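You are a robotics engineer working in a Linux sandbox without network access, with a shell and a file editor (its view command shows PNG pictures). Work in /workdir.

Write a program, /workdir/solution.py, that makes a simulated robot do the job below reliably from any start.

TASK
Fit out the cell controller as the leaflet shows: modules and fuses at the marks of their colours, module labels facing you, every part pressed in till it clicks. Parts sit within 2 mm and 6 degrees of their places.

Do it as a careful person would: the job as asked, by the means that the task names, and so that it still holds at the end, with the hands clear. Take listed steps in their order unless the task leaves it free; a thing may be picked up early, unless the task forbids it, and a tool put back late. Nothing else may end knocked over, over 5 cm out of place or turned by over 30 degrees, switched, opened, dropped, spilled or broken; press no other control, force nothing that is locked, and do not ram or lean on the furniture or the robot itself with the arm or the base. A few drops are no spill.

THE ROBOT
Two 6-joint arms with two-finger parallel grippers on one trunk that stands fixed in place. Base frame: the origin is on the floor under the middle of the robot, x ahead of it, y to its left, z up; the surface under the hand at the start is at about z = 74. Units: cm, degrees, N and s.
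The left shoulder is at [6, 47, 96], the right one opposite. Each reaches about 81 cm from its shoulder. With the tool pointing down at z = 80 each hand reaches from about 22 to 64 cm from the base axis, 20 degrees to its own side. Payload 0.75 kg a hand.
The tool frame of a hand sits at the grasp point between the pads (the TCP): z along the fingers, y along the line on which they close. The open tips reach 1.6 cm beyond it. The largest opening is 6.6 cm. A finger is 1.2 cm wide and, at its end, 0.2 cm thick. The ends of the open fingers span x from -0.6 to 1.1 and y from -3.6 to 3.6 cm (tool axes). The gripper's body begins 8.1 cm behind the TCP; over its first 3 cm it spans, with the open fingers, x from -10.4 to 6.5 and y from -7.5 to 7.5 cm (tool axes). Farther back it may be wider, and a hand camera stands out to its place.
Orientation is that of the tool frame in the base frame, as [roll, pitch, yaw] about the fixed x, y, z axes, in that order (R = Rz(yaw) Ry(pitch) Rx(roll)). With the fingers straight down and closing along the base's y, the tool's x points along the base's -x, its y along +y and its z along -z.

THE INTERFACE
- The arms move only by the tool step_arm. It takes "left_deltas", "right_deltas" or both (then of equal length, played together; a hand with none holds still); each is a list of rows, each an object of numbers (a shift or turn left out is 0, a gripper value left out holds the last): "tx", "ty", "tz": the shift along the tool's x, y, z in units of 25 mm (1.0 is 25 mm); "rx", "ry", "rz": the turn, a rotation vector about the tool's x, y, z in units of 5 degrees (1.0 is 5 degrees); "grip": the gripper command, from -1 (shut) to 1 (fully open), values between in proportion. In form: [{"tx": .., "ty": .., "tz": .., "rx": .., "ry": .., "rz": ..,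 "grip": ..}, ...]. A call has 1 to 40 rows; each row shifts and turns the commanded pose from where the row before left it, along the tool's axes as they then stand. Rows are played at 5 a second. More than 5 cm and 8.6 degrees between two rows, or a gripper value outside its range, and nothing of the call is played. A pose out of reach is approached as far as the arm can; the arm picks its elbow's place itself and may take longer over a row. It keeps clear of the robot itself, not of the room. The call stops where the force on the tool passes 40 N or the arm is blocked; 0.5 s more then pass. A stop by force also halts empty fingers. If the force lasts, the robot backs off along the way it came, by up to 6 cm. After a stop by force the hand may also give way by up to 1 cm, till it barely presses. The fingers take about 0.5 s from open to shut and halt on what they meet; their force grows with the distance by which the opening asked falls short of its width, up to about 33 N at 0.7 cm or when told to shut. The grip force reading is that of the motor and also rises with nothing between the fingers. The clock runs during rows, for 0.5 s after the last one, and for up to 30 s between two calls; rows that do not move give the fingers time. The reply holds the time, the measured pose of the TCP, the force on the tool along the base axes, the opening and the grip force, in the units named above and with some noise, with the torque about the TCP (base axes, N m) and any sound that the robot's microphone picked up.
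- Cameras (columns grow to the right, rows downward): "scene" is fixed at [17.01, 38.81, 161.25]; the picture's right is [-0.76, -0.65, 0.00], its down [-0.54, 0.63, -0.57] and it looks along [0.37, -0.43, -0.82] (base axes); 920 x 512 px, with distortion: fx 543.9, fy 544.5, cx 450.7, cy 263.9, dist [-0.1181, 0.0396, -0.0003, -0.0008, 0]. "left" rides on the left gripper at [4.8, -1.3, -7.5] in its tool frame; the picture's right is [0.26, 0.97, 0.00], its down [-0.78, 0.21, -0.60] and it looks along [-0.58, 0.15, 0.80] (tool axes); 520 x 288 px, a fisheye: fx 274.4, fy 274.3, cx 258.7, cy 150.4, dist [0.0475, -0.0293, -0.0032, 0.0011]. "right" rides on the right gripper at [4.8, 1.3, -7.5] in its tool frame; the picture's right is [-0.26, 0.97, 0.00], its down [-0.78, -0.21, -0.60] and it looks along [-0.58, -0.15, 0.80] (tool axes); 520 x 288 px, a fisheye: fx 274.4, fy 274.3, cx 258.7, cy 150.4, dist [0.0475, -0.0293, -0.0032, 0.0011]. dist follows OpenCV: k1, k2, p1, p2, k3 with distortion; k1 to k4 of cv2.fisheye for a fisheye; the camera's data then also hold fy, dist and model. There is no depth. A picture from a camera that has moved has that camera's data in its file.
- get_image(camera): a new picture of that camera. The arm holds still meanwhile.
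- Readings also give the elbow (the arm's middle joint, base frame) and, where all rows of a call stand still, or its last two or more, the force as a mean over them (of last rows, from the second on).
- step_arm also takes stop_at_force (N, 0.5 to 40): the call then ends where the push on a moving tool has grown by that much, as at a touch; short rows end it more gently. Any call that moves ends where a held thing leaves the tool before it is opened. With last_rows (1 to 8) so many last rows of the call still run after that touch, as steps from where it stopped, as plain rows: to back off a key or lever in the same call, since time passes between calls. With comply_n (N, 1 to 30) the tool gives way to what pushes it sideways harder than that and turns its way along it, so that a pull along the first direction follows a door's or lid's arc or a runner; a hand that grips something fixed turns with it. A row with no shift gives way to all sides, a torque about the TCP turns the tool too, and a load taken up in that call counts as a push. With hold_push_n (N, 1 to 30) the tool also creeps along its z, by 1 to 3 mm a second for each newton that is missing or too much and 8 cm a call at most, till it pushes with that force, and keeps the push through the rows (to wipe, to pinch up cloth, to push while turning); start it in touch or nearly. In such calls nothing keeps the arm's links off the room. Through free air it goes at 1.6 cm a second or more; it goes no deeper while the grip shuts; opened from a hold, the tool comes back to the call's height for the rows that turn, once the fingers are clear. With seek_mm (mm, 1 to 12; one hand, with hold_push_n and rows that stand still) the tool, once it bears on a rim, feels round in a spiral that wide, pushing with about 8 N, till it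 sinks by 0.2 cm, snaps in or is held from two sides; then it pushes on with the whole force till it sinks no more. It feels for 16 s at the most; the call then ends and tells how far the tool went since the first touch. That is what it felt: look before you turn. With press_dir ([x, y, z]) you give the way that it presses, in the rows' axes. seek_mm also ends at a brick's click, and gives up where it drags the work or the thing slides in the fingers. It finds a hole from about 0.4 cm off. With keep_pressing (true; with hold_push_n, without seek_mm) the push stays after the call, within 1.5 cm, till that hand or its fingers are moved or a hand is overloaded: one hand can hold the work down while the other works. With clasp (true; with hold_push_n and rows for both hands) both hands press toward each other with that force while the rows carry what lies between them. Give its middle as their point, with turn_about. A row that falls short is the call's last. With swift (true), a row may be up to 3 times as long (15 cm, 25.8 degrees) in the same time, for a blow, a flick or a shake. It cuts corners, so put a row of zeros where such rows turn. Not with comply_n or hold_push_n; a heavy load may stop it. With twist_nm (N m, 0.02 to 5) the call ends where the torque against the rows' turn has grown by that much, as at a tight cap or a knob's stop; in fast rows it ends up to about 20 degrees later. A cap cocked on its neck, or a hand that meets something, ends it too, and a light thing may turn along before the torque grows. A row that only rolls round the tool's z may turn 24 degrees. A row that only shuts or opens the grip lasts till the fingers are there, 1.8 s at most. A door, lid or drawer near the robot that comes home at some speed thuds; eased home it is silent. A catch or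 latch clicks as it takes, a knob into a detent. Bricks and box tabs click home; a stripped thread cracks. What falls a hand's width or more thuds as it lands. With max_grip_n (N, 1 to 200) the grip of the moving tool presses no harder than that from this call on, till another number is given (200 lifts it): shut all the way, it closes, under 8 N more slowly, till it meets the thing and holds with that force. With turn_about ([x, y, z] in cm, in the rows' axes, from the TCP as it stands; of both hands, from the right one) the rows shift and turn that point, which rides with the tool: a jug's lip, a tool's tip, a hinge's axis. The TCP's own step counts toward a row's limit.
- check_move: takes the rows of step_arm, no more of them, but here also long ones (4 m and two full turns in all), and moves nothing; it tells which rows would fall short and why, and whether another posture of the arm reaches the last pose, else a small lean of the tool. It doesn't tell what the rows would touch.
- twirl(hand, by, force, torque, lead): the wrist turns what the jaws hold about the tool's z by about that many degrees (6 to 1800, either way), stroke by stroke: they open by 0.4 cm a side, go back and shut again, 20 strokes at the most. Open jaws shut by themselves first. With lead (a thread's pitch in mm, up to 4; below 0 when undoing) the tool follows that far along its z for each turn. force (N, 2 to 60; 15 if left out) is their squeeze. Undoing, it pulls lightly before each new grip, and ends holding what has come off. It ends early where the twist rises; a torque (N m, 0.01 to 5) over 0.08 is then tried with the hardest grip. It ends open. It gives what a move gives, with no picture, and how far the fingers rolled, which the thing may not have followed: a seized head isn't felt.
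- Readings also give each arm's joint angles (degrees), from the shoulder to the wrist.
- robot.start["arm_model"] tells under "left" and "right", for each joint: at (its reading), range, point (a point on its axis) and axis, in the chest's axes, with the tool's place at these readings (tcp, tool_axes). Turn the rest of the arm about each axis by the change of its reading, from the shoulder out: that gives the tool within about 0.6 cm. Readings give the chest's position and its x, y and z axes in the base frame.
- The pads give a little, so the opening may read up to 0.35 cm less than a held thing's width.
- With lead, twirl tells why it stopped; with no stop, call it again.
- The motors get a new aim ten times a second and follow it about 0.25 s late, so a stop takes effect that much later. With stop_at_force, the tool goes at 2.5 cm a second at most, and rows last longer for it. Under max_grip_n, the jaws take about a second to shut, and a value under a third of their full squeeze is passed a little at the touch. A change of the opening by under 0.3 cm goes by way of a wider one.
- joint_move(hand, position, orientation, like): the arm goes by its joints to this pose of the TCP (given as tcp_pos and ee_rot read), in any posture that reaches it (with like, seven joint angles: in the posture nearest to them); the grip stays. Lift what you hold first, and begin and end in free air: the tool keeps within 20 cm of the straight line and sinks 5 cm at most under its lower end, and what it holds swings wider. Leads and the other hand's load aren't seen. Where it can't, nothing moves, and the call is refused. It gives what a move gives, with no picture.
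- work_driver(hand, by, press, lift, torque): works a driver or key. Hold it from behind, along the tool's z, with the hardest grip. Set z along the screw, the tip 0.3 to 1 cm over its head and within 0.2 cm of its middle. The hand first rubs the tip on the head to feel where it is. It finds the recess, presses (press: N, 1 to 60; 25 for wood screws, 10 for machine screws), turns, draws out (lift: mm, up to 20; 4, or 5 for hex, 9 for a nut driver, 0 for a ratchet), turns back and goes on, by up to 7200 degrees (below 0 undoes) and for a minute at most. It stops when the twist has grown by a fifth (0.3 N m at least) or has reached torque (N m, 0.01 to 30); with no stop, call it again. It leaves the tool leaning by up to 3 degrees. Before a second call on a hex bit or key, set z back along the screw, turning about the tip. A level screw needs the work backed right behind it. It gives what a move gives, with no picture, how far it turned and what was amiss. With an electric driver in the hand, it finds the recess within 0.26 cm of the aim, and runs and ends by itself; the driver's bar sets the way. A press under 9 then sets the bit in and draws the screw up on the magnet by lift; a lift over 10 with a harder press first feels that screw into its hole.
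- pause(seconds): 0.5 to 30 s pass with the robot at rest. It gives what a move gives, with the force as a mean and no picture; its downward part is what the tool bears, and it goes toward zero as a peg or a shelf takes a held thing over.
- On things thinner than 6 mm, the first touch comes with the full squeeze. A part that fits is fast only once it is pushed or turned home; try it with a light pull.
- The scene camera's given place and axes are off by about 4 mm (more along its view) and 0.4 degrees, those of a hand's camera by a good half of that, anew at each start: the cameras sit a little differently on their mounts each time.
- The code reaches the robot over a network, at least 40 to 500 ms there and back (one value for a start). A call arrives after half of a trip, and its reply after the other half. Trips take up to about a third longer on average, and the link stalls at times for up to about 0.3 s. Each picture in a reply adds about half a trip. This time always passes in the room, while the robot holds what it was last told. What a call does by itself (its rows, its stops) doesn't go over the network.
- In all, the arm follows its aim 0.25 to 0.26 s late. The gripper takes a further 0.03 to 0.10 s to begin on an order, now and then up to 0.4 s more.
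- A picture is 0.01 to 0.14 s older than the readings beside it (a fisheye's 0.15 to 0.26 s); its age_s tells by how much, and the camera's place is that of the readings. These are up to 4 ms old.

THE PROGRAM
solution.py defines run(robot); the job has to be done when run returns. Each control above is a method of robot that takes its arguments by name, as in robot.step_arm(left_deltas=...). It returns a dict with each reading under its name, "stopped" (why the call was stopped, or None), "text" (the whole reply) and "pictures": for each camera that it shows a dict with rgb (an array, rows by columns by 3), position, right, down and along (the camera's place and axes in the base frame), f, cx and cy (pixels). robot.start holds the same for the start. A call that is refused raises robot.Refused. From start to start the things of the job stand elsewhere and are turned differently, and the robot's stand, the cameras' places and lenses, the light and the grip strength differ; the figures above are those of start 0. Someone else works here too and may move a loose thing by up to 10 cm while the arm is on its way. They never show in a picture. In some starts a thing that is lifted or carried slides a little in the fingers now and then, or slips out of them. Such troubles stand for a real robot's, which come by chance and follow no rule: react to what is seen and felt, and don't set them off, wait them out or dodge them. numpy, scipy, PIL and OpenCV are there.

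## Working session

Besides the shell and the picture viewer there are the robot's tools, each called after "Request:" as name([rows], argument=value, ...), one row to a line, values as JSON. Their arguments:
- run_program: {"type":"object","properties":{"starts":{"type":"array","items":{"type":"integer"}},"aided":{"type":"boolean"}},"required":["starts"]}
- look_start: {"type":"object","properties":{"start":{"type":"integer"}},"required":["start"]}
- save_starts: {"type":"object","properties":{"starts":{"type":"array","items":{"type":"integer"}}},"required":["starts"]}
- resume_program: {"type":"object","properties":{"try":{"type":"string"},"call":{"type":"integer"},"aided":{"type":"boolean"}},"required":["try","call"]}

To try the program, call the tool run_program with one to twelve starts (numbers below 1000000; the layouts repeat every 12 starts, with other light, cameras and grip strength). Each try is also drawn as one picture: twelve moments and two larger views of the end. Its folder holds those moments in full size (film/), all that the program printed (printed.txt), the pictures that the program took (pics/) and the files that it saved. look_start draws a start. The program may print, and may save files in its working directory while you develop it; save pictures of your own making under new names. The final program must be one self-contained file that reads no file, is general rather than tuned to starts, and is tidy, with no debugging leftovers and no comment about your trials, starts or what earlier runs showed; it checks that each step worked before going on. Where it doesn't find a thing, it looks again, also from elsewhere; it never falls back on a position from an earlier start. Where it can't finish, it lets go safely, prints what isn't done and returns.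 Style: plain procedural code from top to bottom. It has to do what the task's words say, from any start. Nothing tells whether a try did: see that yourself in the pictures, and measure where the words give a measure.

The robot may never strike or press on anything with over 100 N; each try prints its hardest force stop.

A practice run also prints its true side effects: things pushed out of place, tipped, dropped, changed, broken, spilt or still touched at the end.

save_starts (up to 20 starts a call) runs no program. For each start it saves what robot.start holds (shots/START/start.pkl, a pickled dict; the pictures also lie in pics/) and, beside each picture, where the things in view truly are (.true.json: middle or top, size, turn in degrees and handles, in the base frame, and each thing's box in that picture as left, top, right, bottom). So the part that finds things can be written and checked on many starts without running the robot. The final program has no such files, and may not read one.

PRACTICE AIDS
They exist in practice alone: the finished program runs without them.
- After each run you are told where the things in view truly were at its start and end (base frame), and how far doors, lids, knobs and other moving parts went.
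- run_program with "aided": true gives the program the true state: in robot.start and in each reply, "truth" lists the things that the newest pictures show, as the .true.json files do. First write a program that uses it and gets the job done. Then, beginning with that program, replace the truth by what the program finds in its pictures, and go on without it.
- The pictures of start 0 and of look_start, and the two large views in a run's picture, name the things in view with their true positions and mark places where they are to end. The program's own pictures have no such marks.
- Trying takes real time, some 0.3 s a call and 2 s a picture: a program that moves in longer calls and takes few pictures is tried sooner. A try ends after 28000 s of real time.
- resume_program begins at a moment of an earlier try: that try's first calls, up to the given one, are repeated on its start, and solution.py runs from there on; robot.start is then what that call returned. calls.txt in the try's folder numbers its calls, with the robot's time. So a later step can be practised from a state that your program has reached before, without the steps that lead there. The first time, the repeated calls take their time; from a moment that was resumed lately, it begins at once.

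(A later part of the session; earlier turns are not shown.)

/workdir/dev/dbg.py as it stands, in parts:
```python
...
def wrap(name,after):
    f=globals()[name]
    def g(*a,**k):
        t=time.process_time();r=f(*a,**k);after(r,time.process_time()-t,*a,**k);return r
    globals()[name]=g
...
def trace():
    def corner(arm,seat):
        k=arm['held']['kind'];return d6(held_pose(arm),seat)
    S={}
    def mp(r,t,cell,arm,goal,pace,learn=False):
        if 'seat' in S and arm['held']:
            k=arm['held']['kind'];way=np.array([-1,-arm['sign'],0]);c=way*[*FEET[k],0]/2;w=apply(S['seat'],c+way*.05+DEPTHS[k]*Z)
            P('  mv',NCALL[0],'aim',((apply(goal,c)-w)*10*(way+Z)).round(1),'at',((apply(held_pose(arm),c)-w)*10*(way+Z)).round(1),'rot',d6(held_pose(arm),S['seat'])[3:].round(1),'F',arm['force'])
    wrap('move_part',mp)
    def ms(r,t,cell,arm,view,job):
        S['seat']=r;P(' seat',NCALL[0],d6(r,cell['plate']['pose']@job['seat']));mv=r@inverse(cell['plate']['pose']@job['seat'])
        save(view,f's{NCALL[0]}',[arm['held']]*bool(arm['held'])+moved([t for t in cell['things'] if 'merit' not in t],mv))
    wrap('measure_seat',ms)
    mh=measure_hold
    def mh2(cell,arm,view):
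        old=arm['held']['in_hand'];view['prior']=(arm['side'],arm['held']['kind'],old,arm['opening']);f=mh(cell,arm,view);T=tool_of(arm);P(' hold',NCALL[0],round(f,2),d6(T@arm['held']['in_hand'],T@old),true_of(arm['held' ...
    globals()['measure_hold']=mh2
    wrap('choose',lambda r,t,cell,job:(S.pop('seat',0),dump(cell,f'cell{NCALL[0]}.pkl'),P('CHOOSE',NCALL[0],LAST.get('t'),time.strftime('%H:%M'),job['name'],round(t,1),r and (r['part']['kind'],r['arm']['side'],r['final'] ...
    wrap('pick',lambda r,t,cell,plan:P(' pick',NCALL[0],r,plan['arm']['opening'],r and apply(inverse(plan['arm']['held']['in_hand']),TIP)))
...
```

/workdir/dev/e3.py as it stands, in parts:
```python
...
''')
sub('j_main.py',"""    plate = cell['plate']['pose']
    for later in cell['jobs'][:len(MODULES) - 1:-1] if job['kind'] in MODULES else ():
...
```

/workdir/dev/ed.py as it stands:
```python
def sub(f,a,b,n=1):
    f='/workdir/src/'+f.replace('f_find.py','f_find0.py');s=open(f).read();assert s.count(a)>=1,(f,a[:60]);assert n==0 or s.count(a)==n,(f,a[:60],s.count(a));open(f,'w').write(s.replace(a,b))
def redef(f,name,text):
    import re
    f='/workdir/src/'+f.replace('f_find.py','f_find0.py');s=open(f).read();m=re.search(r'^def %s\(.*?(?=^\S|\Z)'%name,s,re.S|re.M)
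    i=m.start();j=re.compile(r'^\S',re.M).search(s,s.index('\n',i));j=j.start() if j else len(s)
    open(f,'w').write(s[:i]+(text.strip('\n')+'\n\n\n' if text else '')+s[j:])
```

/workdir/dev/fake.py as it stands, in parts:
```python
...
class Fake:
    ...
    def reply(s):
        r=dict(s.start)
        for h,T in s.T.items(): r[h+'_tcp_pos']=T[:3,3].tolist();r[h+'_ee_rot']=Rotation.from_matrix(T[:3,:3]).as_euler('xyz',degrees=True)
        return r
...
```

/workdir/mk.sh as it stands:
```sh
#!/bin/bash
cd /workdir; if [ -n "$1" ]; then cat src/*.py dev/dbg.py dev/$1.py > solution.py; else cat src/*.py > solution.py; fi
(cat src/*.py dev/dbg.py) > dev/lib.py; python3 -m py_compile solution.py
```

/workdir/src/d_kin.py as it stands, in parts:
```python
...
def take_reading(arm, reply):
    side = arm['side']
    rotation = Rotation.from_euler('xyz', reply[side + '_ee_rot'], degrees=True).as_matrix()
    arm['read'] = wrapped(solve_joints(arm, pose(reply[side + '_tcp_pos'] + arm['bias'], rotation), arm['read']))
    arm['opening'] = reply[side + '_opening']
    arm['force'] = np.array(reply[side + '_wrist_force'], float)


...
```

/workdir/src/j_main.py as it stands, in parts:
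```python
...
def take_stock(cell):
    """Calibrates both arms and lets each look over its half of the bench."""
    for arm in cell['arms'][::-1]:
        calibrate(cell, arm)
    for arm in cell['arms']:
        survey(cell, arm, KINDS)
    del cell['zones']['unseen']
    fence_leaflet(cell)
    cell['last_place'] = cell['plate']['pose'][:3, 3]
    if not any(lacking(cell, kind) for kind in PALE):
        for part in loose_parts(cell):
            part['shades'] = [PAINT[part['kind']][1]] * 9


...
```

View /workdir/v/a.png

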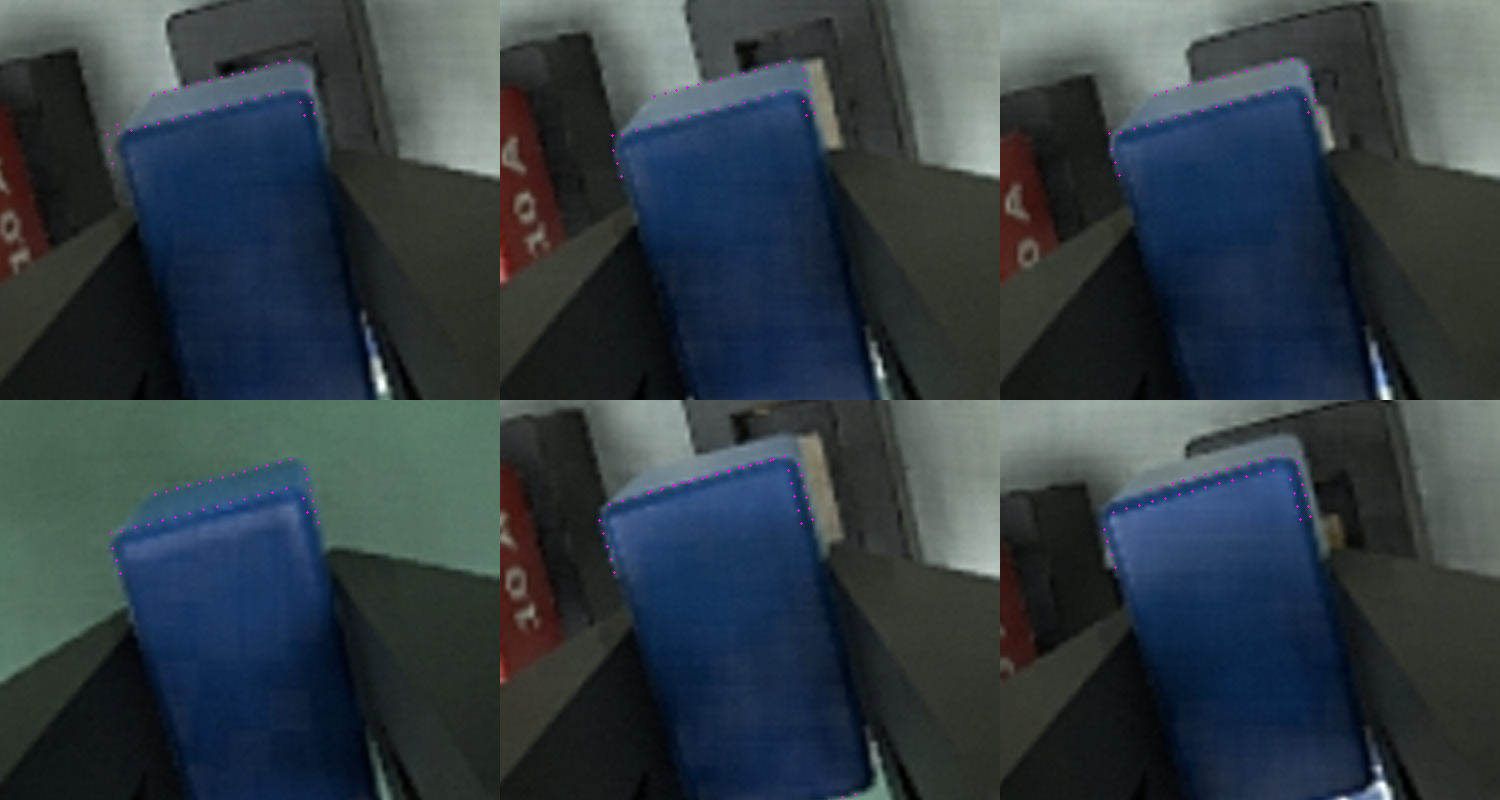

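```bash
cd /workdir; cat src/f_find0.py src/f_findfallen.py
```

```text
# ---------------------------------------------------------------- finding the parts

HUES = dict(mat=[(88, 125, 98), (100, 136, 108)], neutral=[(128, 140, 130), (134, 138, 122)],
            blue=[(54, 97, 150)], yellow=[(195, 180, 45)], orange=[(205, 125, 50)], red=[(165, 45, 38)],
            purple=[(130, 75, 160)], green=[(55, 128, 60), (82, 138, 86)])
HUE_OF = dict(power='neutral', network='blue', input='neutral', drive='neutral', safety='yellow', plug='green',
              relay='orange', red='red', blue='blue', fibre='purple', holder='neutral')
GREYS = dict(drive=(0, 125), holder=(0, 125), power=(100, 400), input=(100, 400))
PALE = ('power', 'input')


def hue_table():
    """For every colour, in 64 steps a channel, the hue that it is nearest to in shade or gloss."""
    def features(rgb):
        return (rgb - rgb.mean(-1, keepdims=True)) / (rgb.max(-1, keepdims=True) + 25)
    colours = features(grid_points(*[np.arange(2, 256, 4.0)] * 3)).astype('f4')
    nearest = []
    for name, paints in HUES.items():
        glosses = (0,) if name in ('mat', 'green') else (0, 25)
        samples = [np.multiply(p, shade) + gloss for p in paints for shade in (0.45, 1.0) for gloss in glosses]
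        nearest.append(np.min([((colours - features(s)) ** 2).sum(1) for s in samples], 0))
    return np.argmin(nearest, 0).astype(np.uint8).reshape(64, 64, 64)


HUE_TABLE = hue_table()


def hue_map(view, hue):
    """1 where a picture shows a hue. A plug's row of buttons counts as part of its green."""
    if 'hues' not in view:
        view['hues'] = HUE_TABLE[tuple(np.moveaxis(np.clip(view['image'] / 4, 0, 63).astype(int), -1, 0))]
    shown = (view['hues'] == list(HUES).index(hue)).astype('f4')
    if hue == 'green':
        shown = cv2.morphologyEx(shown, cv2.MORPH_CLOSE, np.ones((9, 9)))
    return shown * view['open']


def resting_poses(kind):
    """The ways that a part can rest on a level surface, about its middle, standing upright first."""
    size = np.array(SIZE[kind])
    ways = [np.eye(3), *turn(X, np.array([90, -90, 180]) * DEG), *turn(Y, np.array([90, -90]) * DEG)]
    return [pose(abs(R[2] @ size) / 2 * Z, R) @ pose(-size[2] / 2 * Z) for R in ways]


def middle_of(part):
    return apply(part['pose'], SIZE[part['kind']][2] / 2 * Z)


def has_fallen(part):
    return lean_of(part['pose']) > 8 * DEG or part.get('perched', False)


def shown_colours(view, part, others, points):
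    """The pixels of points on a part, the colours expected there, and whether they are on the part and in view."""
    points = apply(part['pose'], points)
    pixels = project(view, points)
    _, colour, owner = cast_rays(view, unit(points - view['camera'][:3, 3]), [part] + others)
    return pixels, colour * (owner == 0)[:, None], read_pixels(view['open'], pixels) > 0.99


def painted(colours, paint):
    return unit(colours) @ unit(np.array(PAINT[paint], float)) > 0.99999


def paint_check(view, part, others):
    """The share of a part's paint that shows its hue, the brightness of its upper faces, and their share in view.

    The sides of grey parts mirror the mat, so only their upper faces count.
    """
    kind, centre = part['kind'], SIZE[part['kind']][2] * 0.6 * Z
    points = (box_points(kind, 0.45) - centre) * 0.85 + centre
    if kind == 'fibre':
        points = grid_points([-0.45, 0.45], np.linspace(-0.5, 0.5, 5), [4.75, 4.95])
    pixels, colours, in_view = shown_colours(view, part, others, points)
    light = painted(colours, kind) * colours[:, 1] / PAINT[kind][1]
    upper = light > max(0.1, light.max() - 0.1)
    counted = in_view & (upper if kind in GREYS else light > 0)
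    if counted.sum() < 8 or not in_view[upper].any():
        return 0.0, 0.0, 0.0
    brightness = read_pixels(view['image'], pixels[upper & in_view])[:, 1] / light[upper & in_view]
    return (read_pixels(hue_map(view, HUE_OF[kind]), pixels[counted]).mean(), np.median(brightness),
            in_view[upper].mean())


def lamps_of(view, part, others):
    """1 if the three lamps at a module's front end show, -1 if they should and do not, and 0 if that is unsure."""
    strip = grid_points([-2.4, -2.26], np.linspace(-0.8, 0.8, 5), [6.07])
    pixels, colours, in_view = shown_colours(view, part, others, strip)
    on_lamp = np.arange(10) % 5 % 2 == 0
    lit, seen = on_lamp & in_view & painted(colours, 'led'), read_pixels(view['image'], pixels)
    if lit.sum() < 2 or part['pose'][:3, 2] @ unit(view['camera'][:3, 3] - middle_of(part)) < 0.4:
        return 0
    green = np.median(greenness(seen[lit])) > min(1.15, greenness(np.array(PAINT[part['kind']])) + 0.3)
    step = np.median(seen[lit, 1]) - np.median(seen[~on_lamp, 1])
    return int(step > 20) if green else -int(step < 35)


def refit(view, part, others, shift=0.5, twist=8 * DEG, reaches=(5, 3, 2), lean=0.2 * DEG):
    """A part that rests on the bench, fitted anew, with 'quality' from 0 to 1 for how well it shows."""
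    fit = fit_edges([view], [part], others, middle_of(part), [shift, shift, 0.1, lean, lean, twist], reaches)
    part = dict(part, pose=fit['move'] @ part['pose'], count=fit['count'], quality=0.0)
    share, part['brightness'], _ = paint_check(view, part, others)
    part['lamps'] = lamps_of(view, part, others) if part['kind'] in MODULES else 1
    low, high = GREYS.get(part['kind'], (0, 999))
    least_count, full_share = (8, 0.9) if part['kind'] == 'fibre' else (14, 0.6)
    if fit['count'] >= least_count and low <= part['brightness'] < high and part['lamps'] >= 0:
        part['quality'] = fit['share'] * min(1, share / full_share) * (1 - 0.1 * fit['scatter'])
    return part


def spots_of(view, kind, height, others):
    """Places where the picture shows a patch of a part's hue that no known thing explains."""
    scale, shown = 4, hue_map(view, HUE_OF[kind])
    if kind in GREYS:
        low, high = GREYS[kind]
        shown *= (view['image'][..., 1] > 0.45 * low) & (view['image'][..., 1] < high)
    for thing in others:
        for solid in SHAPES[thing['kind']]['solids'] if 'merit' not in thing else ():
            corners = project(view, apply(thing['pose'], grid_points(*np.linspace(solid[:3], solid[3:], 5).T)))
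            cv2.fillConvexPoly(shown, cv2.convexHull(np.rint(corners).astype(np.int32)), 0)
    patch, points = from_above(view, shown, height, scale)
    window = int(0.9 * min(SIZE[kind][:2]) * scale) | 1
    near = cv2.GaussianBlur(cv2.blur(patch, (window, window)), (0, 0), window / 3)
    strong = (near > (0.2 if kind == 'fibre' else 0.4)) & (cv2.blur(patch, (14 * scale + 1,) * 2) < 0.45)
    strong &= np.linalg.norm((points - view['camera'][:3, 3])[..., :2], axis=-1) < 1.3 * (
        view['camera'][2, 3] - view['table'])
    spots, points = [], points[strong][np.argsort(-near[strong])]
    while len(points):
        spots.append(points[0])
        points = points[np.linalg.norm(points - points[0], axis=1) > min(SIZE[kind][:2])]
    return spots


def find_parts(view, kind, others, near=None, radius=12):
    """All standing parts of a kind that a view shows, the clearest first, apart from the known `others`."""
    found, top, holders = [], SIZE[kind][2], [thing for thing in others if thing['kind'] == 'holder']
    for spot in spots_of(view, kind, top if kind == 'fibre' else 0.8 * top, others):
        sure = [part for part in found if part['quality'] > 0.8]
        if near is not None and np.linalg.norm((spot - near)[:2]) > radius:
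            continue
        if distance_to(sure, spot) < 0.8 or distance_to(others, spot - 0.3 * top * Z) < -0.2:
            continue
        part, reach = dict(kind=kind, pose=pose([*spot[:2], view['table']])), 0.32 * max(SIZE[kind][:2]) + 0.2
        quarters = np.arange(-45, 315 if kind in MODULES else 135, 10).reshape(-1, 9) * DEG
        for holder in holders if kind == 'fibre' else ():
            if distance_to([holder], part['pose'][:3, 3] + Z) < 0.3:
                part['pose'], quarters = shifted(part['pose'], HOLDER_FLOOR * Z), [[yaw_of(holder['pose'])]]
        for angles in quarters:
            score, move = search_edges(view, [part], others, Z, middle_of(part), angles, (X, Y), reach)
            if score > 0.2:
                found.append(refit(view, moved([part], move)[0], others))
    kept = []
    for part in sorted(found, key=lambda p: -p['quality'] - 0.2 * p['lamps']):
        if part['quality'] > (0.55 if part['lamps'] else 0.7) and distance_to(kept, middle_of(part)) > 0.3:
            if part['pose'][0, 0] < 0 and kind not in MODULES:
                part['pose'] = part['pose'] @ pose(rotation=turn(Z, np.pi))
            kept.append(part)
    return kept


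def forget(cell, thing):
    cell['things'] = [other for other in cell['things'] if other is not thing]


def loose_parts(cell, kind=None):
    return [thing for thing in cell['things'] if 'merit' in thing and kind in (None, thing['kind'])]


def fixed_things(cell):
    return [thing for thing in cell['things'] if 'merit' not in thing]


def plate_offset(cell, view, about, others):
    """The small move that takes the backplane, and all that is fitted to it, to where a view shows it."""
    move = search_edges(view, fixed_things(cell), others, Z, about, [0.0], (X, Y), 1.0, 17)[1]
    fit = fit_edges([view], fixed_things(cell), others, about, [0.5, 0.5, 0.3] + [0.5 * DEG] * 3, (8, 5, 3, 2, 2), move)
    return fit['move'] if fit['share'] > 0.4 and fit['count'] > 40 else np.eye(4)


def note_parts(cell, view, kinds, near=None):
    """Brings what is known of the loose things up to date with a view. Gives those that it shows."""
    for thing in loose_parts(cell):
        share, _, in_view = paint_check(view, thing, [other for other in cell['things'] if other is not thing])
        close = np.linalg.norm(middle_of(thing) - view['camera'][:3, 3]) < 35
        if close and in_view > 0.8 and share < (0.01 if thing['kind'] == 'fibre' else 0.15):
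            forget(cell, thing)
    shown = []
    for kind in kinds:
        others = [t for t in cell['things'] if 'merit' not in t or any(t is s for s in shown)
                  or t['kind'] == 'holder' != kind]
        if kind == 'holder':
            caps = spots_of(view, 'fibre', SIZE['fibre'][2], others)
            parts = [part for cap in caps[:2] for part in find_parts(view, kind, others, near=cap, radius=4)
                     if distance_to([part], cap - 3.5 * Z) < 0][:1]
        else:
            parts = find_parts(view, kind, others, near)
        for part in parts:
            part['merit'] = part['quality'] ** 2 * np.sqrt(part['count']) * (0.5 + 0.5 * part['lamps'])
            rivals = [t for t in loose_parts(cell) if {t['kind'], kind} != {'holder', 'fibre'}
                      and min(distance_to([t], middle_of(part)), distance_to([part], middle_of(t))) < 0.4]
            twins = [t for t in rivals if t['kind'] == kind or {t['kind'], kind} == set(PALE)]
            part['shades'] = twins[0]['shades'] if twins else []
            part['shades'].append(part['brightness'])
            if all(part['merit'] > t['merit'] for t in rivals):
                for rival in rivals:
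                    forget(cell, rival)
                cell['things'].append(part)
                shown.append(part)
    name_pale_modules(cell)
    return shown


def name_pale_modules(cell):
    """The grey and the white module differ in brightness alone, which is surest in comparison."""
    pale = sorted((t for t in loose_parts(cell) if t['kind'] in PALE), key=lambda t: np.median(t['shades']))
    missing = [kind for kind in PALE if not any(t['kind'] == kind and 'merit' not in t for t in cell['things'])]
    for rank, thing in enumerate(pale):
        thing['kind'] = missing[rank] if len(pale) == len(missing) else PALE[int(np.median(thing['shades']) > 180)]


def survey_spots(cell, arm, shift=0.0):
    """Points to look at that cover an arm's half of the bench."""
    middle = cell['plate']['pose'][1, 3]
    return [np.array([x + shift, middle - arm['sign'] * (aside - shift), cell['table'] + 2])
            for x, aside in ((38, 5), (38, 20), (40, 35), (48, 26), (47, 12), (57, 19), (57, 35), (66, 27), (66, 12))]


def survey(cell, arm, kinds):
    """Looks over an arm's half of the bench."""
    for spot in survey_spots(cell, arm):
        view = look_at(cell, arm, spot, 30)
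        if view:
            note_parts(cell, view, kinds)


# ---------------------------------------------------------------- finding a part that has fallen

SIDES = np.array([unit(point) for point in grid_points(*[np.linspace(-1, 1, 6)] * 3) if abs(point).max() > 0.9])
FLIPS = pose(rotation=turn(np.eye(3), np.pi))


def looks_of(rgb):
    """Brightness and two measures of hue, each in units of how much it varies on one paint."""
    r, g, b = np.moveaxis(rgb, -1, 0)
    top = np.maximum(np.maximum(r, g), b) + 25
    return np.stack([np.log(top + 35) / 0.24, (r - g) / top / 0.11, (r + g - 2 * b) / top / 0.2], -1).astype('f4')


def edge_maps(image, blur):
    """For twelve directions, how clearly an edge runs that way at each pixel, from 0 to 1."""
    image = cv2.GaussianBlur(image, (0, 0), blur)
    u, v = cv2.Sobel(image, -1, 1, 0) / 8, cv2.Sobel(image, -1, 0, 1) / 8
    uu, uv, vv = ((a * b).sum(2, keepdims=True) for a, b in ((u, u), (u, v), (v, v)))
    doubled, size = np.arange(12, dtype='f4') * np.pi / 6, np.sqrt(uu + vv) * blur
    aligned = np.maximum((vv - uu) * np.cos(doubled) - 2 * uv * np.sin(doubled), 0) / (uu + vv + 1e-6)
    return aligned ** 2 * size / (size + 5)


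def compare_with_known(cell, view):
    """Lines a view up with the backplane, and marks the colours and edges in it that no known thing explains."""
    camera = inverse(plate_offset(cell, view, cell['plate']['pose'][:3, 3], loose_parts(cell))) @ view['camera']
    view, (rows, columns) = dict(view, camera=camera), view['open'].shape
    lens = np.array([[view['f'], 0, view['cx']], [0, view['fy'], view['cy']], [0, 0, 1]])
    pixels = grid_points(np.arange(rows), np.arange(columns))[None, :, ::-1].astype(float)
    flat = cv2.fisheye.undistortPoints(pixels, lens, np.array(view['dist'], float))[0]
    rays = unit(np.c_[flat, np.ones(len(flat))]) @ camera[:3, :3].T
    cast = [cast_rays(view, some, cell['things']) for some in np.array_split(rays, 40)]
    depth, colour = (abs(np.concatenate([each[i] for each in cast])).astype('f4') for i in (0, 1))
    ends, leaflet = camera[:3, 3] + rays * depth[:, None], cell['zones']['leaflet']
    start, slopes = apply(inverse(leaflet['pose']), camera[:3, 3]), 1 / (rays @ leaflet['pose'][:3, :3] + 1e-9)
    on_leaflet = hit_boxes(start, slopes, *leaflet['solids'].reshape(2, 3))[0][:, 0] < depth
    foreign = (on_leaflet | ((ends[:, :2] < MAT[0]) | (ends[:, :2] > MAT[1])).any(1)).reshape(rows, columns)
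    colour, near = colour.reshape(rows, columns, 3), np.ones((5, 5))
    seen, expected = looks_of(cv2.GaussianBlur(view['image'], (0, 0), 1.0)), looks_of(colour)
    off = np.maximum(np.maximum(cv2.erode(expected, near) - seen, seen - cv2.dilate(expected, near)), 0)
    view['looks'] = np.dstack([seen, np.minimum(np.log1p((off * off).sum(2)), np.where(foreign, 0.3, 9))])
    view['depth'] = cv2.dilate(depth.reshape(rows, columns), near) * view['open']
    edges = [edge_maps(view['contrast'], blur) - 0.35 for blur in (2.5, 1.0)]
    view['edges'] = [np.minimum(each, each * (1 - edge_maps(colour @ CONTRAST, blur)))
                     for each, blur in zip(edges, (2.5, 1.5))]
    return view


def look_up(view, points):
    """The row and the column that show each point, and whether it lies before all known things."""
    column, row = np.moveaxis(np.rint(project(view, points)).astype(int), -1, 0)
    row, column = np.clip(row, 0, view['open'].shape[0] - 1), np.clip(column, 0, view['open'].shape[1] - 1)
    return row, column, np.linalg.norm(points - view['camera'][:3, 3], axis=-1) < view['depth'][row, column] + 0.3


def skin_of(kind):
    """Patches of a part's skin: where they lie from its middle, their areas along their normals, and their colours."""
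    shape, size, rows = SHAPES[kind], np.array(SIZE[kind]), []
    for normal in (X, Y, Z, -X, -Y, -Z):
        counts = np.where(normal == 0, np.ceil(5 * size / size.prod() ** (1 / 3)), 1)
        area = size.prod() / abs(normal @ size) / counts.prod()
        for middle in grid_points(*((np.arange(n) + 0.5) / n - 0.5 for n in counts)):
            starts = (middle + normal + grid_points(*[[-0.33, 0, 0.33]] * 3) * (normal == 0) / counts) * size
            slopes = np.tile(1 / (1e-9 - normal), (len(starts), 1))
            enter = hit_boxes(starts[:, None] + size[2] / 2 * Z, slopes, shape['low'], shape['high'])[0]
            hit = np.isfinite(enter.min(1))
            if hit.any():
                depth = np.minimum(enter.min(1, keepdims=True), abs(normal @ size) / 2 + 0.9)
                rows.append(np.r_[(starts - depth * normal)[hit].mean(0), hit.mean() * area * normal,
                                  shape['colour'][enter.argmin(1)[hit]].mean(0)])
    return np.hsplit(np.array(rows), 3)


def outlines_of(view, kind, count=70):
    """For each of the SIDES, points on the edges that show from there: place, axis and length."""
    spot, outlines = apply(view['camera'], 25 * Z), []
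    for side in SIDES:
        R = Rotation.align_vectors([-view['camera'][:3, 2]], [side])[0].as_matrix()
        part = dict(kind=kind, pose=pose(spot, R) @ pose(-SIZE[kind][2] / 2 * Z))
        edges = visible_edges(dict(view, table=0), [part], [], 1.0, 1.8, hidden_too=True)
        i = np.linspace(0, len(edges['points']) - 1, count).astype(int)
        outlines.append(np.c_[(edges['points'][i] - spot) @ R, abs(edges['tangent'][i] @ R).argmax(1),
                              np.full(count, 0.1 * len(edges['points']) / count)])
    return np.array(outlines)


def evidence(views, skin, outlines, poses, level):
    """How much better the views are explained with a part at each of many poses: in colours, and in edges."""
    places, turns, axes = poses[:, :3, 3], poses[:, :3, :3], np.swapaxes(poses[:, :3, :3], 1, 2)
    points, normals, steel = skin[0] @ axes + places[:, None], skin[1] @ axes, skin[2][:, 0] < 0
    expected = looks_of(abs(skin[2]) * (0.65 + 0.35 * unit(normals)[..., 2:]))
    colours, edges = np.zeros((2, len(places)))
    for view in views:
        sight = unit(view['camera'][:3, 3] - places)[:, None]
        area = (normals * sight).sum(-1)
        i, j = np.nonzero(area > 0)
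        row, column, shown = look_up(view, points[i, j])
        seen = view['looks'][row, column]
        off = (seen[:, :3] - expected[i, j]) ** 2
        misfit = np.log1p(np.where(steel[j], 0.7, off[:, 0]) + off[:, 1] + off[:, 2])
        colours += np.bincount(i, area[i, j] * shown * (seen[:, 3] - misfit + 0.25), len(places))
        outline = outlines[((sight @ turns)[:, 0] @ SIDES.T).argmax(1)]
        ways = project(view, places[:, None] + 0.1 * axes) - project(view, places[:, None])
        ways = np.rint(np.arctan2(ways[..., 1], ways[..., 0]) * 12 / np.pi).astype(int) % 12
        row, column, shown = look_up(view, outline[..., :3] @ axes + places[:, None])
        clarity = view['edges'][level][row, column, np.take_along_axis(ways, outline[..., 3].astype(int), 1)]
        edges += (clarity * shown * outline[..., 4]).sum(1)
    return (colours + 1.5 * edges) / len(views)


def likely_places(cell, views, kind, near, count):
    """Points in free space where the views show a part's paint and no known thing explains that."""
    points = grid_points(*(np.arange(low, high, 0.6) for low, high in MAT.T), cell['table'] + np.arange(0.7, 11, 0.8))
    gain = -0.03 * np.linalg.norm((points - near)[:, :2], axis=1)
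    paints = looks_of(np.multiply.outer([0.6, 1.0], PAINT[kind]))
    width = 5 if kind == 'fibre' else int(8 * min(SIZE[kind]))
    for view in views:
        misfit = np.log1p(((view['looks'][..., None, :3] - paints) ** 2).sum(-1).min(-1))
        row, column, shown = look_up(view, points)
        gain += shown * cv2.blur(np.clip(view['looks'][..., 3] - misfit, -0.2, 1.5), (width, width))[row, column]
    gain[distance_to([*cell['things'], *cell['zones'].values()], points) < 0] = -np.inf
    places = []
    for _ in range(count):
        places.append(points[gain.argmax()])
        gain[np.linalg.norm(points - places[-1], axis=1) < 0.5 * max(SIZE[kind]) + 0.7] = -np.inf
    return places


def best_pose_near(cell, views, kind, spot):
    """Tries many poses of a part round a spot, then ever smaller changes of the best, and fits these to the edges."""
    size, random, middle = max(SIZE[kind]), np.random.default_rng(0), pose(SIZE[kind][2] / 2 * Z)
    skin, outlines = skin_of(kind), outlines_of(views[0], kind)
    things = [thing for thing in cell['things'] if distance_to([thing], spot) < 6]

    def score_of(poses, level):
        points = apply(poses, skin[0][::5])
        buried = -np.minimum(distance_to(things, points), points[..., 2] - cell['table'] + 0.3) - 0.25
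        return evidence(views, skin, outlines, poses, level) - size ** 2 * np.maximum(buried, 0).mean(1)

    rests = np.array([rest[:3, :3] for rest in resting_poses(kind)[:1] * 3 + resting_poses(kind)])
    turns = np.r_[Rotation.random(3000, random_state=0).as_matrix(),
                  turn(Z, random.uniform(0, 2 * np.pi, 1000)) @ random.choice(rests, 1000)]
    places = spot + random.normal(size=(len(turns), 3)) * (0.3 if kind == 'fibre' else 0.2 * size)
    poses = pose(places - (kind == 'fibre') * 2.2 * turns[..., 2], turns)
    for keep, tries, step in ((4000, 1, 0), (400, 4, 1), (300, 5, 0.8), (200, 8, 0.7), (150, 10, 0.6), (100, 16, 0.5),
                              (70, 22, 0.4), (50, 30, 0.3)):
        change = step * random.normal(size=(keep * tries, 6)) * (np.arange(keep * tries) % tries > 0)[:, None]
        poses = np.repeat(poses[:keep], tries, 0) @ pose(0.1 * size * change[:, :3], turn(change[:, 3:], 15 * DEG))
        score = score_of(poses, 0)
        best = score.reshape(keep, tries).argmax(1) + tries * np.arange(keep)
        poses = poses[best[np.argsort(-score[best])]]
    parts = []
    for T in (*poses[:18], *(poses[:2, None] @ FLIPS).reshape(-1, 4, 4)):
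        part = dict(kind=kind, pose=T @ inverse(middle))
        fit = fit_edges(views, [part], cell['things'], T[:3, 3], [0.4] * 3 + [8 * DEG] * 3, (6, 4, 3, 2))
        score = score_of((fit['move'] @ T)[None], 1)[0]
        parts.append(dict(part, pose=fit['move'] @ part['pose'], score=score, quality=fit['share'], count=fit['count']))
    return parts


def find_fallen(cell, views, kind, near, count):
    """The part, in any pose, that explains the views best."""
    views = [compare_with_known(cell, view) for view in views]
    parts = [part for spot in likely_places(cell, views, kind, near, count)
             for part in best_pose_near(cell, views, kind, spot)]
    return max(parts, key=lambda part: part['score'] + (3 + 0.3 * max(part['score'], 0)) * part['quality'])


def come_to_rest(cell, part):
    """Lays a part flat on the bench, unless it is 'perched' on something or leans on it."""
    up = part['pose'][:3, abs(part['pose'][2, :3]).argmax()]
    level = nudged(part['pose'], np.r_[0, 0, 0, np.cross(up * np.sign(up[2]), Z)], middle_of(part))
    height = apply(level, box_points(part['kind']))[:, 2].min() - cell['table']
    room = distance_to(cell['things'], apply(shifted(level, -height * Z), box_points(part['kind']))).min()
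    part['perched'] = room < (-0.1 if abs(up[2]) > np.cos(8 * DEG) and height < 0.4 else 0.5)
    if not part['perched']:
        part['pose'] = shifted(level, -height * Z)


def arms_by_distance(cell, point):
    return sorted(cell['arms'], key=lambda arm: np.linalg.norm(arm['shoulder'] - point))


def look_round(cell, arm, target):
    """Three close views of a point, from places as far apart as the arm can reach."""
    tools = np.array([viewpoint(arm, target, distance, leaning(pitch * DEG, heading * DEG))
                      for distance, pitch in ((22, 35), (22, 20), (22, 45), (24, 60))
                      for heading in (0, 20, -20, 40, -40, 60, -60)])
    stands, cameras = joints_for(arm, tools), (tools @ arm['mount'])[:, :3, 3]
    apart = np.array([99.0 * (can_stand_at(cell, arm, q) and q[5] * arm['sign'] < 60 * DEG) for q in stands])
    views = []
    while len(views) < 3 and apart.max() > 3:
        best = apart.argmax()
        apart = np.minimum(apart, np.linalg.norm(cameras - cameras[best], axis=1))
        views.append(look_from(cell, arm, stands[best]))
    return views


def examine(cell, guess):
    """Looks closely at what may be a fallen part. Notes it, and tells so, if it is one."""
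    for arm in arms_by_distance(cell, middle_of(guess)):
        cell['zones']['guess'] = zone(guess['pose'], SHAPES[guess['kind']]['bounds'])
        views = look_round(cell, arm, middle_of(guess))
        del cell['zones']['guess']
        part = find_fallen(cell, views, guess['kind'], middle_of(guess), 2) if views else None
        if part and part['score'] > 1.5 and part['quality'] > 0.6 and part['count'] > 25:
            come_to_rest(cell, part)
            cell['things'].append(dict(part, merit=20.0, shades=[PAINT[part['kind']][1]] * 9, examined=True))
            return True
        if len(views) == 3:
            break
    return False
```

```bash
cd /workdir; cat src/g_plan.py; cat dev/sum.sh
```

```text
# ---------------------------------------------------------------- planning grasps

TIP = np.array([0.3, 0, 1.0])       # the middle of the fingertips' touch, in the tool frame
GRIP_POINTS = dict({name: [(0, 0, 4.8), (0, 0, 5.4), (-1.6, 0, 5.0), (1.3, 0, 5.0)] for name in MODULES},
                   plug=[(0, 0, 1.95)], relay=[(0, 0, 2.6), (0, 0, 3.4)], red=[(0, 0, 1.95)],
                   blue=[(0, 0, 1.95)], fibre=[(0, 0, 4.3)])
STAGING_COST = 6.0


def grasps_of(kind, fallen=False):
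    """Tool poses in a part's frame, the width that each one grips, its cost, and whether it suits inserting.

    A small part that has fallen may also be taken off its middle, so that the fingertips stay above the bench,
    or by its top and its foot.
    """
    grasps, small = [], fallen and kind not in MODULES
    for across, on_top, angle in grid_points([0, 1], [0, 1], range(-180, 180, 5)):
        insert = bool(10 <= (angle if on_top else -angle) <= 70 and (on_top or across))
        rotation, side = leaning(angle * DEG, across * np.pi / 2, on_top), (X, Y)[across]
        points = [(point, min(i, 1) + bool(point[0])) for i, point in enumerate(GRIP_POINTS[kind])
                  if (insert or angle % 15 == 0) and not (across and point[0])]
        steps = [step for step in (0.4 * side, -0.4 * side, -0.4 * Z, -0.8 * Z)
                 if small and angle % 15 == 0 and unit(step) @ rotation[:, 2] < -0.4]
        if len(steps) == 3:
            steps.append(steps[0] + steps[2])
        points += [(GRIP_POINTS[kind][0] + step, 1.5) for step in steps]
        grasps += [(pose(point - rotation @ TIP, rotation), SIZE[kind][1 - across],
                    cost + across * (1.0 + 2.0 * (kind in MODULES)), insert) for point, cost in points]
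        if small and angle % 15 == 0 and not across:
            endwise = turn(X, np.pi / 2) @ rotation
            grasps.append((pose(SIZE[kind][2] / 2 * Z - endwise @ (TIP + 0.2 * Z), endwise), SIZE[kind][2], 5.0, False))
    return map(np.array, zip(*grasps))


def posture_costs(cell, arm, tools):
    """What speaks against holding the tool at each of many poses; infinite where it cannot be done."""
    costs = np.full(len(tools), np.inf)
    i = np.flatnonzero(tools[:, 2, 2] < -0.17)
    hand = np.vstack([FINGER_POINTS[:8], BODY_POINTS[-24:]])
    lowest = tools[i, 2, :3] @ hand.T + tools[i, 2, 3:] - np.r_[[0.0] * 8, [BODY_RADIUS] * 24]
    i = i[lowest.min(1) > cell['table'] + 0.12]
    if len(i):
        q = joints_for(arm, tools[i])
        read = (q - arm['offset']) / DEG
        cost = (np.maximum(40 - read[:, 2], 0) / 8) ** 2 + (np.maximum(30 - read[:, 4], 0) / 12) ** 2
        cost += (np.maximum(read[:, 1] - 61, 0) / 3) ** 2 + (np.maximum(abs(read[:, 5]) - 160, 0) / 8) ** 2
        cost += (np.arccos(np.minimum(-tools[i, 2, 2], 1)) / (50 * DEG)) ** 2
        cost += 1.0 * (tools[i, 2, 0] < -0.1) + 0.7 * (read[:, 5] * arm['sign'] > 60)
        costs[i] = np.where(joint_room(arm, q) > 4 * DEG, cost, np.inf)
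    return costs


def widest_gap(cell, arm, tool, width, ignore, brush=0.0):
    """How far the fingers can stand off a part on each side while they come down on it; 0 if not at all.

    With `brush` they may come that much nearer to other things than they should.
    """
    q = joints_for(arm, tool)
    if clearance(cell, arm, q, min(width + 0.6, 6.6), ignore) < 0.1 - brush:
        return 0.0
    way = np.vstack([q, straight(arm, q, shifted(tool, 6 * Z), 1.0)])
    for gap in np.minimum((1.0, 0.7, 0.45, 0.3), (6.6 - width) / 2):
        if clearance(cell, arm, way, width + 2 * gap, ignore) > (0.2 if gap > 0.4 else 0.1) - brush:
            return gap
    return 0.0


def within_reach(cell, part):
    """Whether an arm can take a part with room to spare."""
    grasps, widths, _, _ = grasps_of(part['kind'])
    tools = part['pose'] @ grasps
    return any(widest_gap(cell, arm, tools[i], widths[i], [part]) > 0.5
               for arm in cell['arms'] for i in np.flatnonzero(posture_costs(cell, arm, tools) < 8))


def staging_poses(cell, part, fallen):
    """Free places on the bench, in front of the backplane and near the part, to set it down for a new grip."""
    plate, kind = cell['plate']['pose'], part['kind']
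    spots = apply(plate, grid_points(np.arange(-21, -10, 2.0), np.arange(-9, 16, 3.0), [0.0]))
    spots = np.vstack([spots, apply(plate, grid_points(np.arange(-18, 7, 6.0), [-28, -20, 20, 27], [0.0]))])
    others = [thing for thing in cell['things'] if thing is not part]
    room = distance_to(others, spots + 0.3 * Z) - np.hypot(*SIZE[kind][:2]) / 2
    keep = np.argsort(-np.minimum(room, 3.5), kind='stable')[:max(1, (room > 0.8).sum())]
    poses = [pose(spots[i], turn(Z, yaw * DEG)) for i in keep[:40] for yaw in (-45, -30, -15, 0, 15, 30)]
    costs = [0.4 * max(0, 3.5 - room[i]) for i in keep[:40] for _ in range(6)]
    roomy = [i for i in keep if room[i] > 3][::4][:5] if fallen or abs(yaw_of(part['pose'])) > 60 * DEG else []
    for rest in resting_poses(kind)[:6 if fallen else 1]:
        poses += [pose(spots[i], turn(Z, yaw * DEG)) @ rest for i in roomy for yaw in range(0, 360, 30)]
    return np.array(poses), np.r_[costs, np.ones(len(poses) - len(costs))]


def plan_move(cell, part, seat, direct=True):
    """The cheapest first leg of a part's way to its seat, which may lead over the bench for a new grip.

    The plan holds the arm, the grasp, its width, the fingers' gaps at both ends, the pose where the leg ends,
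    whether that is the seat, and the cost of the whole way. Gives None where there is no way.
    """
    fallen = has_fallen(part)
    grasps, widths, grasp_costs, inserts = grasps_of(part['kind'], fallen)
    stages, stage_costs = staging_poses(cell, part, fallen)
    places = np.array([part['pose'], shifted(seat, max(0, DEPTHS[part['kind']] - 1.1) * Z), *stages])
    tools = places[:, None] @ grasps
    costs = np.stack([posture_costs(cell, arm, tools.reshape(-1, 4, 4)).reshape(tools.shape[:2])
                      for arm in cell['arms']], 1) + grasp_costs / 2
    entries = [entry_pose(arm, part['kind'], seat, 1, 0, 0.3) @ grasps for arm in cell['arms']]
    for side, arm in enumerate(cell['arms']):
        tilted = posture_costs(cell, arm, entries[side])
        costs[1, side] += np.where(inserts & np.isfinite(tilted), 0, np.inf)
    costs = costs.reshape(len(places), -1)
    usable = np.flatnonzero(np.isfinite(costs).any(0))
    costs, gaps = costs[:, usable], {}
    for _ in range(1500):
        onward, routes = costs[1], []
        for _ in range(4):
            leaving = costs[2:] + onward
            through = costs[2:] + (leaving.min(1) + stage_costs + STAGING_COST)[:, None]
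            routes.append((costs[0] + onward + (0 if routes or direct else np.inf), leaving, through))
            onward = through.min(0)
            if routes[-1][0].min() < (len(routes) + 0.5) * STAGING_COST:
                break
        legs = int(np.argmin([route[0].min() for route in routes]))
        total, grasp = routes[legs][0].min(), routes[legs][0].argmin()
        if not np.isfinite(total):
            return None
        stops = [(0, grasp)]
        for _, leaving, through in routes[:legs][::-1]:
            stage = through[:, grasp].argmin()
            stops.append((stage + 2, grasp))
            grasp = leaving[stage].argmin()
            stops.append((stage + 2, grasp))
        stops.append((1, grasp))
        settled = True
        for place, column in stops:
            if (place, column) not in gaps:
                side, g = divmod(usable[column], len(grasps))
                arm = cell['arms'][side]
                gap = widest_gap(cell, arm, tools[place, g], widths[g], [part])
                if place == 1 and clearance(cell, arm, joints_for(arm, entries[side][g]), widths[g], [part]) < 0.2:
                    gap = 0.0
                gaps[place, column] = gap
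                wanted = 0.45 if place == 1 else min(1.0, (6.6 - widths[g]) / 2)
                costs[place, column] += (60 if place == 1 else 8) * max(0, wanted - gap) ** 2 if gap else np.inf
                settled &= gap >= wanted
        if settled:
            side, g = divmod(usable[stops[0][1]], len(grasps))
            return dict(part=part, start=places[0], arm=cell['arms'][side], grasp=grasps[g], width=widths[g],
                        gaps=(gaps[stops[0]], gaps[stops[1]]), brush=0.0,
                        goal=places[stops[1][0]], final=legs == 0, cost=total)
    return None


def cheapest(plans):
    return min(filter(None, plans), key=lambda plan: plan['cost'], default=None)


def plan_rescue(cell, part):
    """A grasp, however shallow or askew, that takes a part out of a tight place; or None."""
    random, size, count = cell['random'], np.array(SIZE[part['kind']]), 20000
    low, high = np.r_[-size[:2] / 2, FOOT * (part['kind'] != 'fibre')], np.r_[size[:2] / 2, size[2]]
    axis = random.choice(np.flatnonzero(size < 5.8), count)
    faces = np.eye(3)[axis] * random.choice([-1, 1], (count, 1))
    closing = unit(faces + 0.18 * random.normal(size=(count, 3)))
    outward = unit((middle_of(part) - [arm['shoulder'] for arm in cell['arms']]) * [1, 1, 0])
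    approach = 0.45 * random.normal(size=(count, 3)) - Z + random.choice([*outward, 0 * Z], count)
    across = unit(np.cross(closing, approach @ part['pose'][:3, :3]))
    rotations = np.stack([across, closing, np.cross(across, closing)], -1)
    points = np.where(faces == 0, random.uniform(low - 0.5, high + 0.5, (count, 3)), size[2] / 2 * Z)
    grasps = pose(points - rotations @ TIP, rotations)
    pad = apply(grasps, grid_points(np.linspace(-0.2, 0.9, 6), [0], np.linspace(0.3, 1.4, 6)))
    held = ((pad > low) & (pad < high) | (faces != 0)[:, None]).all(2).mean(1)
    askew = np.arccos((closing * faces).sum(1))
    tools = part['pose'] @ grasps
    costs = np.array([posture_costs(cell, arm, tools) for arm in cell['arms']]) + (askew / 0.2) ** 2 - 6 * held
    costs[:, (held < 0.3) | (askew > 25 * DEG)] = np.inf
    plans = []
    for index in np.argsort(costs, axis=None)[:min(2000, np.isfinite(costs).sum())]:
        side, i = divmod(index, count)
        arm, width = cell['arms'][side], size[axis[i]]
        gap = widest_gap(cell, arm, tools[i], width, [part], 0.15)
        if gap >= 0.25 + 0.6 * askew[i]:
            plans.append(dict(part=part, start=part['pose'], arm=arm, grasp=grasps[i], width=width, gaps=(gap, gap),
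                              brush=0.25, goal=None, final=False, cost=50 + costs[side, i] - 4 * gap + axis[i] // 2))
        if len(plans) > 60:
            break
    return cheapest(plans)


def plan_part(cell, part, seat):
    """The best plan for a part. One that looks alike from both ends is taken as lying the handier way round."""
    plans, poses = [], [part['pose']]
    if part['kind'] not in MODULES and (has_fallen(part) or abs(yaw_of(part['pose'])) > 60 * DEG):
        poses.append(part['pose'] @ FLIPS[2])
    for start in poses:
        part['pose'] = start
        plans.append(plan_move(cell, part, seat, direct=not part.get('perched')))
    return cheapest(plans) or plan_rescue(cell, part)


def job_list():
    """The parts in the leaflet's order, each with its seat on the backplane and the module that it sits in."""
    top = RIM - FOOT + SIZE['power'][2]
    bays = dict(zip(MODULES, BAY_Y))
    jobs = [(name, name + ' module', (BAY_X, y, RIM), None) for name, y in bays.items()]
    jobs += [('fibre', name + ' transceiver', (BAY_X + x, bays['network'], top), 'network')
             for name, x in zip(('rear', 'front'), CAGE_X)]
    jobs += [('plug', 'plug of the %s module' % name, (BAY_X + SLOT_X, y, top), name)
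             for name, y in bays.items() if name != 'network']
    jobs += [('relay', 'relay %d' % (i + 1), (ROW_X, y, RIM), None) for i, y in enumerate(RELAY_Y)]
    jobs += [(name, name + ' fuse', (ROW_X, y, RIM), None) for name, y in FUSE_Y.items()]
    return [dict(kind=kind, name=name, seat=pose(rim - DEPTHS[kind] * Z), host=host, part=None, doubt=0.0)
            for kind, name, rim, host in jobs]


#!/bin/bash
for d in /workdir/runs/$1_*; do echo "== $(basename $d) repress $(grep -c REPRESS $d/out.txt) $(grep -h '^END' $d/out.txt)"; grep -h "RECOVER\|ADOPT\|RESCUE\|SEARCH\|UNSUITED\|RESULT.*False\|pick.*False\|CHOOSE.*None$\|DROP" $d/out.txt | sed 's/[][()'"'"']//g; s/  */ /g; s/ ,/,/g' | cut -c1-${W:-60} | tr '\n' '|'; echo; done
```

```bash
cd /workdir; cat > dev/e4.py <<'E'
from ed import *
sub('d_kin.py',"""    arm['force'] = np.array(reply[side + '_wrist_force'], float)
""","")
sub('j_main.py','''    """Calibrates both arms and lets each look over its half of the bench."""''','''    """Calibrates both arms and lets each look over its half of the bench.

    Once the grey and the white module have both been seen, they keep the names that they were given.
    """''')
E
cd dev; python3 e4.py; cd ..; python3 - <<'E'
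s=open('/workdir/dev/dbg.py').read()
s=s.replace("    wrap('move_part',mp)\n","    wrap('move_part',mp)\n    wrap('take_reading',lambda r,t,arm,reply:arm.update(force=np.array(reply[arm['side']+'_wrist_force'],float)))\n")
open('/workdir/dev/dbg.py','w').write(s)
E
./mk.sh; awk 'length>120{print FILENAME": "FNR}' solution.py; python3 -m pyflakes solution.py 2>&1 | head; ./mk.sh tr; df -h /workdir | tail -1; du -sh runs
```

```text
python3.13: No module named pyflakes
/dev/vda        252G   15G   67G  19% /
14G	runs
```

Request:
run_program(starts=[60,61,62,63,64,65,66,67,68,69,70,71])

```text
start 60: the simulator could not run this start; take another

start 61: the simulator could not run this start; take another

start 62: the simulator could not run this start; take another

start 63: the simulator could not run this start; take another

start 64: the simulator could not run this start; take another

start 65: the simulator could not run this start; take another

start 66: the simulator could not run this start; take another

start 67: the simulator could not run this start; take another

start 68: the simulator could not run this start; take another

start 69: the simulator could not run this start; take another

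start 70: the simulator could not run this start; take another

start 71: the simulator could not run this start; take another
```

```bash
cd /workdir; ls -lt runs | head -5; ls runs | grep 027; free -m; df -h /workdir /tmp; wc solution.py; ps aux --sort=-rss | head -5 | cut -c1-150
```

```text
total 368
drwxr-xr-x 4 agent agent  4096 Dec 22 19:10 027_start64
drwxr-xr-x 4 agent agent  4096 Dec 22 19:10 027_start71
drwxr-xr-x 4 agent agent  4096 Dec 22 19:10 027_start67
drwxr-xr-x 4 agent agent  4096 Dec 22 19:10 027_start60
027_start60
027_start61
027_start62
027_start63
027_start64
027_start65
027_start66
027_start67
027_start68
027_start69
027_start70
027_start71
               total        used        free      shared  buff/cache   available
Mem:            3984         370        3251          13         622        3614
Swap:              0           0           0
Filesystem      Size  Used Avail Use% Mounted on
/dev/vda        252G   16G   66G  20% /
/dev/vda        252G   16G   66G  20% /
  2232  14588 116995 solution.py
USER       PID %CPU %MEM    VSZ   RSS TTY      STAT START   TIME COMMAND
root         1  0.5  0.3  66504 13872 ?        S<Ll 12:57   2:06 /process_api --firecracker-init --addr 0.0.0.0:2024 --max-ws-buffer-size 32768 --bloc
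agent      839  0.0  0.1   5956  4988 ?        Ss   12:58   0:00 bash /dev/fd/3
agent     6393  0.0  0.1   7112  4224 ?        R    19:11   0:00 ps aux --sort=-rss
```

Request:
look_start(start=72)

```text
time_s: 0.0
left_tcp_pos: [34.52, 7.28, 101.07]
left_ee_rot: [178.9, -0.8, 179.7]
left_wrist_force: [0.0, 0.0, -0.8]
left_ft_torque: [0.03, 0.02, 0.03]
left_opening: 6.6
left_finger_force: 0.0
left_joint angles: [54.3, 28.2, 0.0, 59.1, 0.0, 94.1, 53.9]
left_elbow: [17.12, 31.32, 119.64]
right_tcp_pos: [36.2, -20.81, 104.98]
right_ee_rot: [-179.2, -0.9, -179.8]
right_wrist_force: [-0.1, -1.1, -0.2]
right_ft_torque: [0.0, 0.01, -0.04]
right_opening: 6.62
right_finger_force: 0.1
right_joint angles: [40.9, 8.7, 0.0, 80.9, 0.0, 91.7, 40.7]
right_elbow: [13.96, -40.25, 124.83]
chest position: [0.0, -0.01, 96.01]
chest axes: [[1.0, 0.0, 0.0], [0.0, 1.0, 0.0], [0.0, 0.0, 1.0]]
pictures: runs/028_start72/pics/000_scene.png, runs/028_start72/pics/000_right.png, runs/028_start72/pics/000_left.png
```

```bash
cd /workdir; for d in runs/027_*; do echo "$d: $(ls $d | wc -l) files; $(grep -h '^CHOOSE' $d/out.txt 2>/dev/null | tail -1 | cut -c1-60) | $(tail -1 $d/out.txt 2>/dev/null| cut -c1-80)"; done; ls -la runs/027_start60 | grep -v 'pkl\|png' ; tail -3 runs/027_start60/calls.txt; cat runs/027_start60/printed.txt | tail; ls runs/027_start60/film | head -3;  ls runs/027_start60/pics | wc -l
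```

```text
runs/027_start60: 27 files; CHOOSE 97 203.4 19:09 power module 0.3 ('power', 'left', Tru |  spot 100 True [43.38 12.31 74.1 ] -29.2 0.1
runs/027_start61: 32 files; CHOOSE 122 294.2 19:09 network module 0.4 ('network', 'right |  spot 125 True [38.56  0.42 74.04] -14.9 0.1
runs/027_start62: 22 files;  | 
runs/027_start63: 53 files; CHOOSE 202 507.3 19:09 input module 0.2 ('input', 'right', T |  pick 205 False 6.6 False
runs/027_start64: 25 files; CHOOSE 86 226.7 19:10 power module 0.1 ('power', 'left', Tru | CHOOSE 86 226.7 19:10 power module 0.1 ('power', 'left', True, 45, 2.98, ([1., 1
runs/027_start65: 52 files; CHOOSE 225 480.2 19:09 drive module 0.5 ('drive', 'right', T |  spot 227 True [ 34.35 -15.04  74.01] -45.3 0.1
runs/027_start66: 10 files;  | 
runs/027_start67: 65 files; CHOOSE 279 565.0 19:09 drive module 0.6 ('drive', 'right', T |  spot 282 True [34.03 -2.76 74.12] -44.8 0.1
runs/027_start68: 7 files;  | 
runs/027_start69: 10 files;  | 
runs/027_start70: 7 files;  | 
runs/027_start71: 58 files; CHOOSE 229 521.3 19:10 input module 0.6 ('input', 'left', Fa | CHOOSE 229 521.3 19:10 input module 0.6 ('input', 'left', False, 45, 5.57, ([0.5
total 44168
drwxr-xr-x  4 agent agent    4096 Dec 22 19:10 .
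drwxr-xr-x 89 agent agent    4096 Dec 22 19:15 ..
drwxr-xr-x  2 agent agent    4096 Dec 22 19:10 .link
-rw-r--r--  1 agent agent    1191 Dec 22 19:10 out.txt
drwxr-xr-x  2 agent agent    4096 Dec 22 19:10 pics
-rw-r--r--  1 agent agent       0 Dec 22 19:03 printed.txt
-rw-r--r--  1 agent agent  116995 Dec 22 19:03 solution.py
90tail: cannot open 'runs/027_start60/calls.txt' for reading: No such file or directory
ls: cannot access 'runs/027_start60/film': No such file or directory
```

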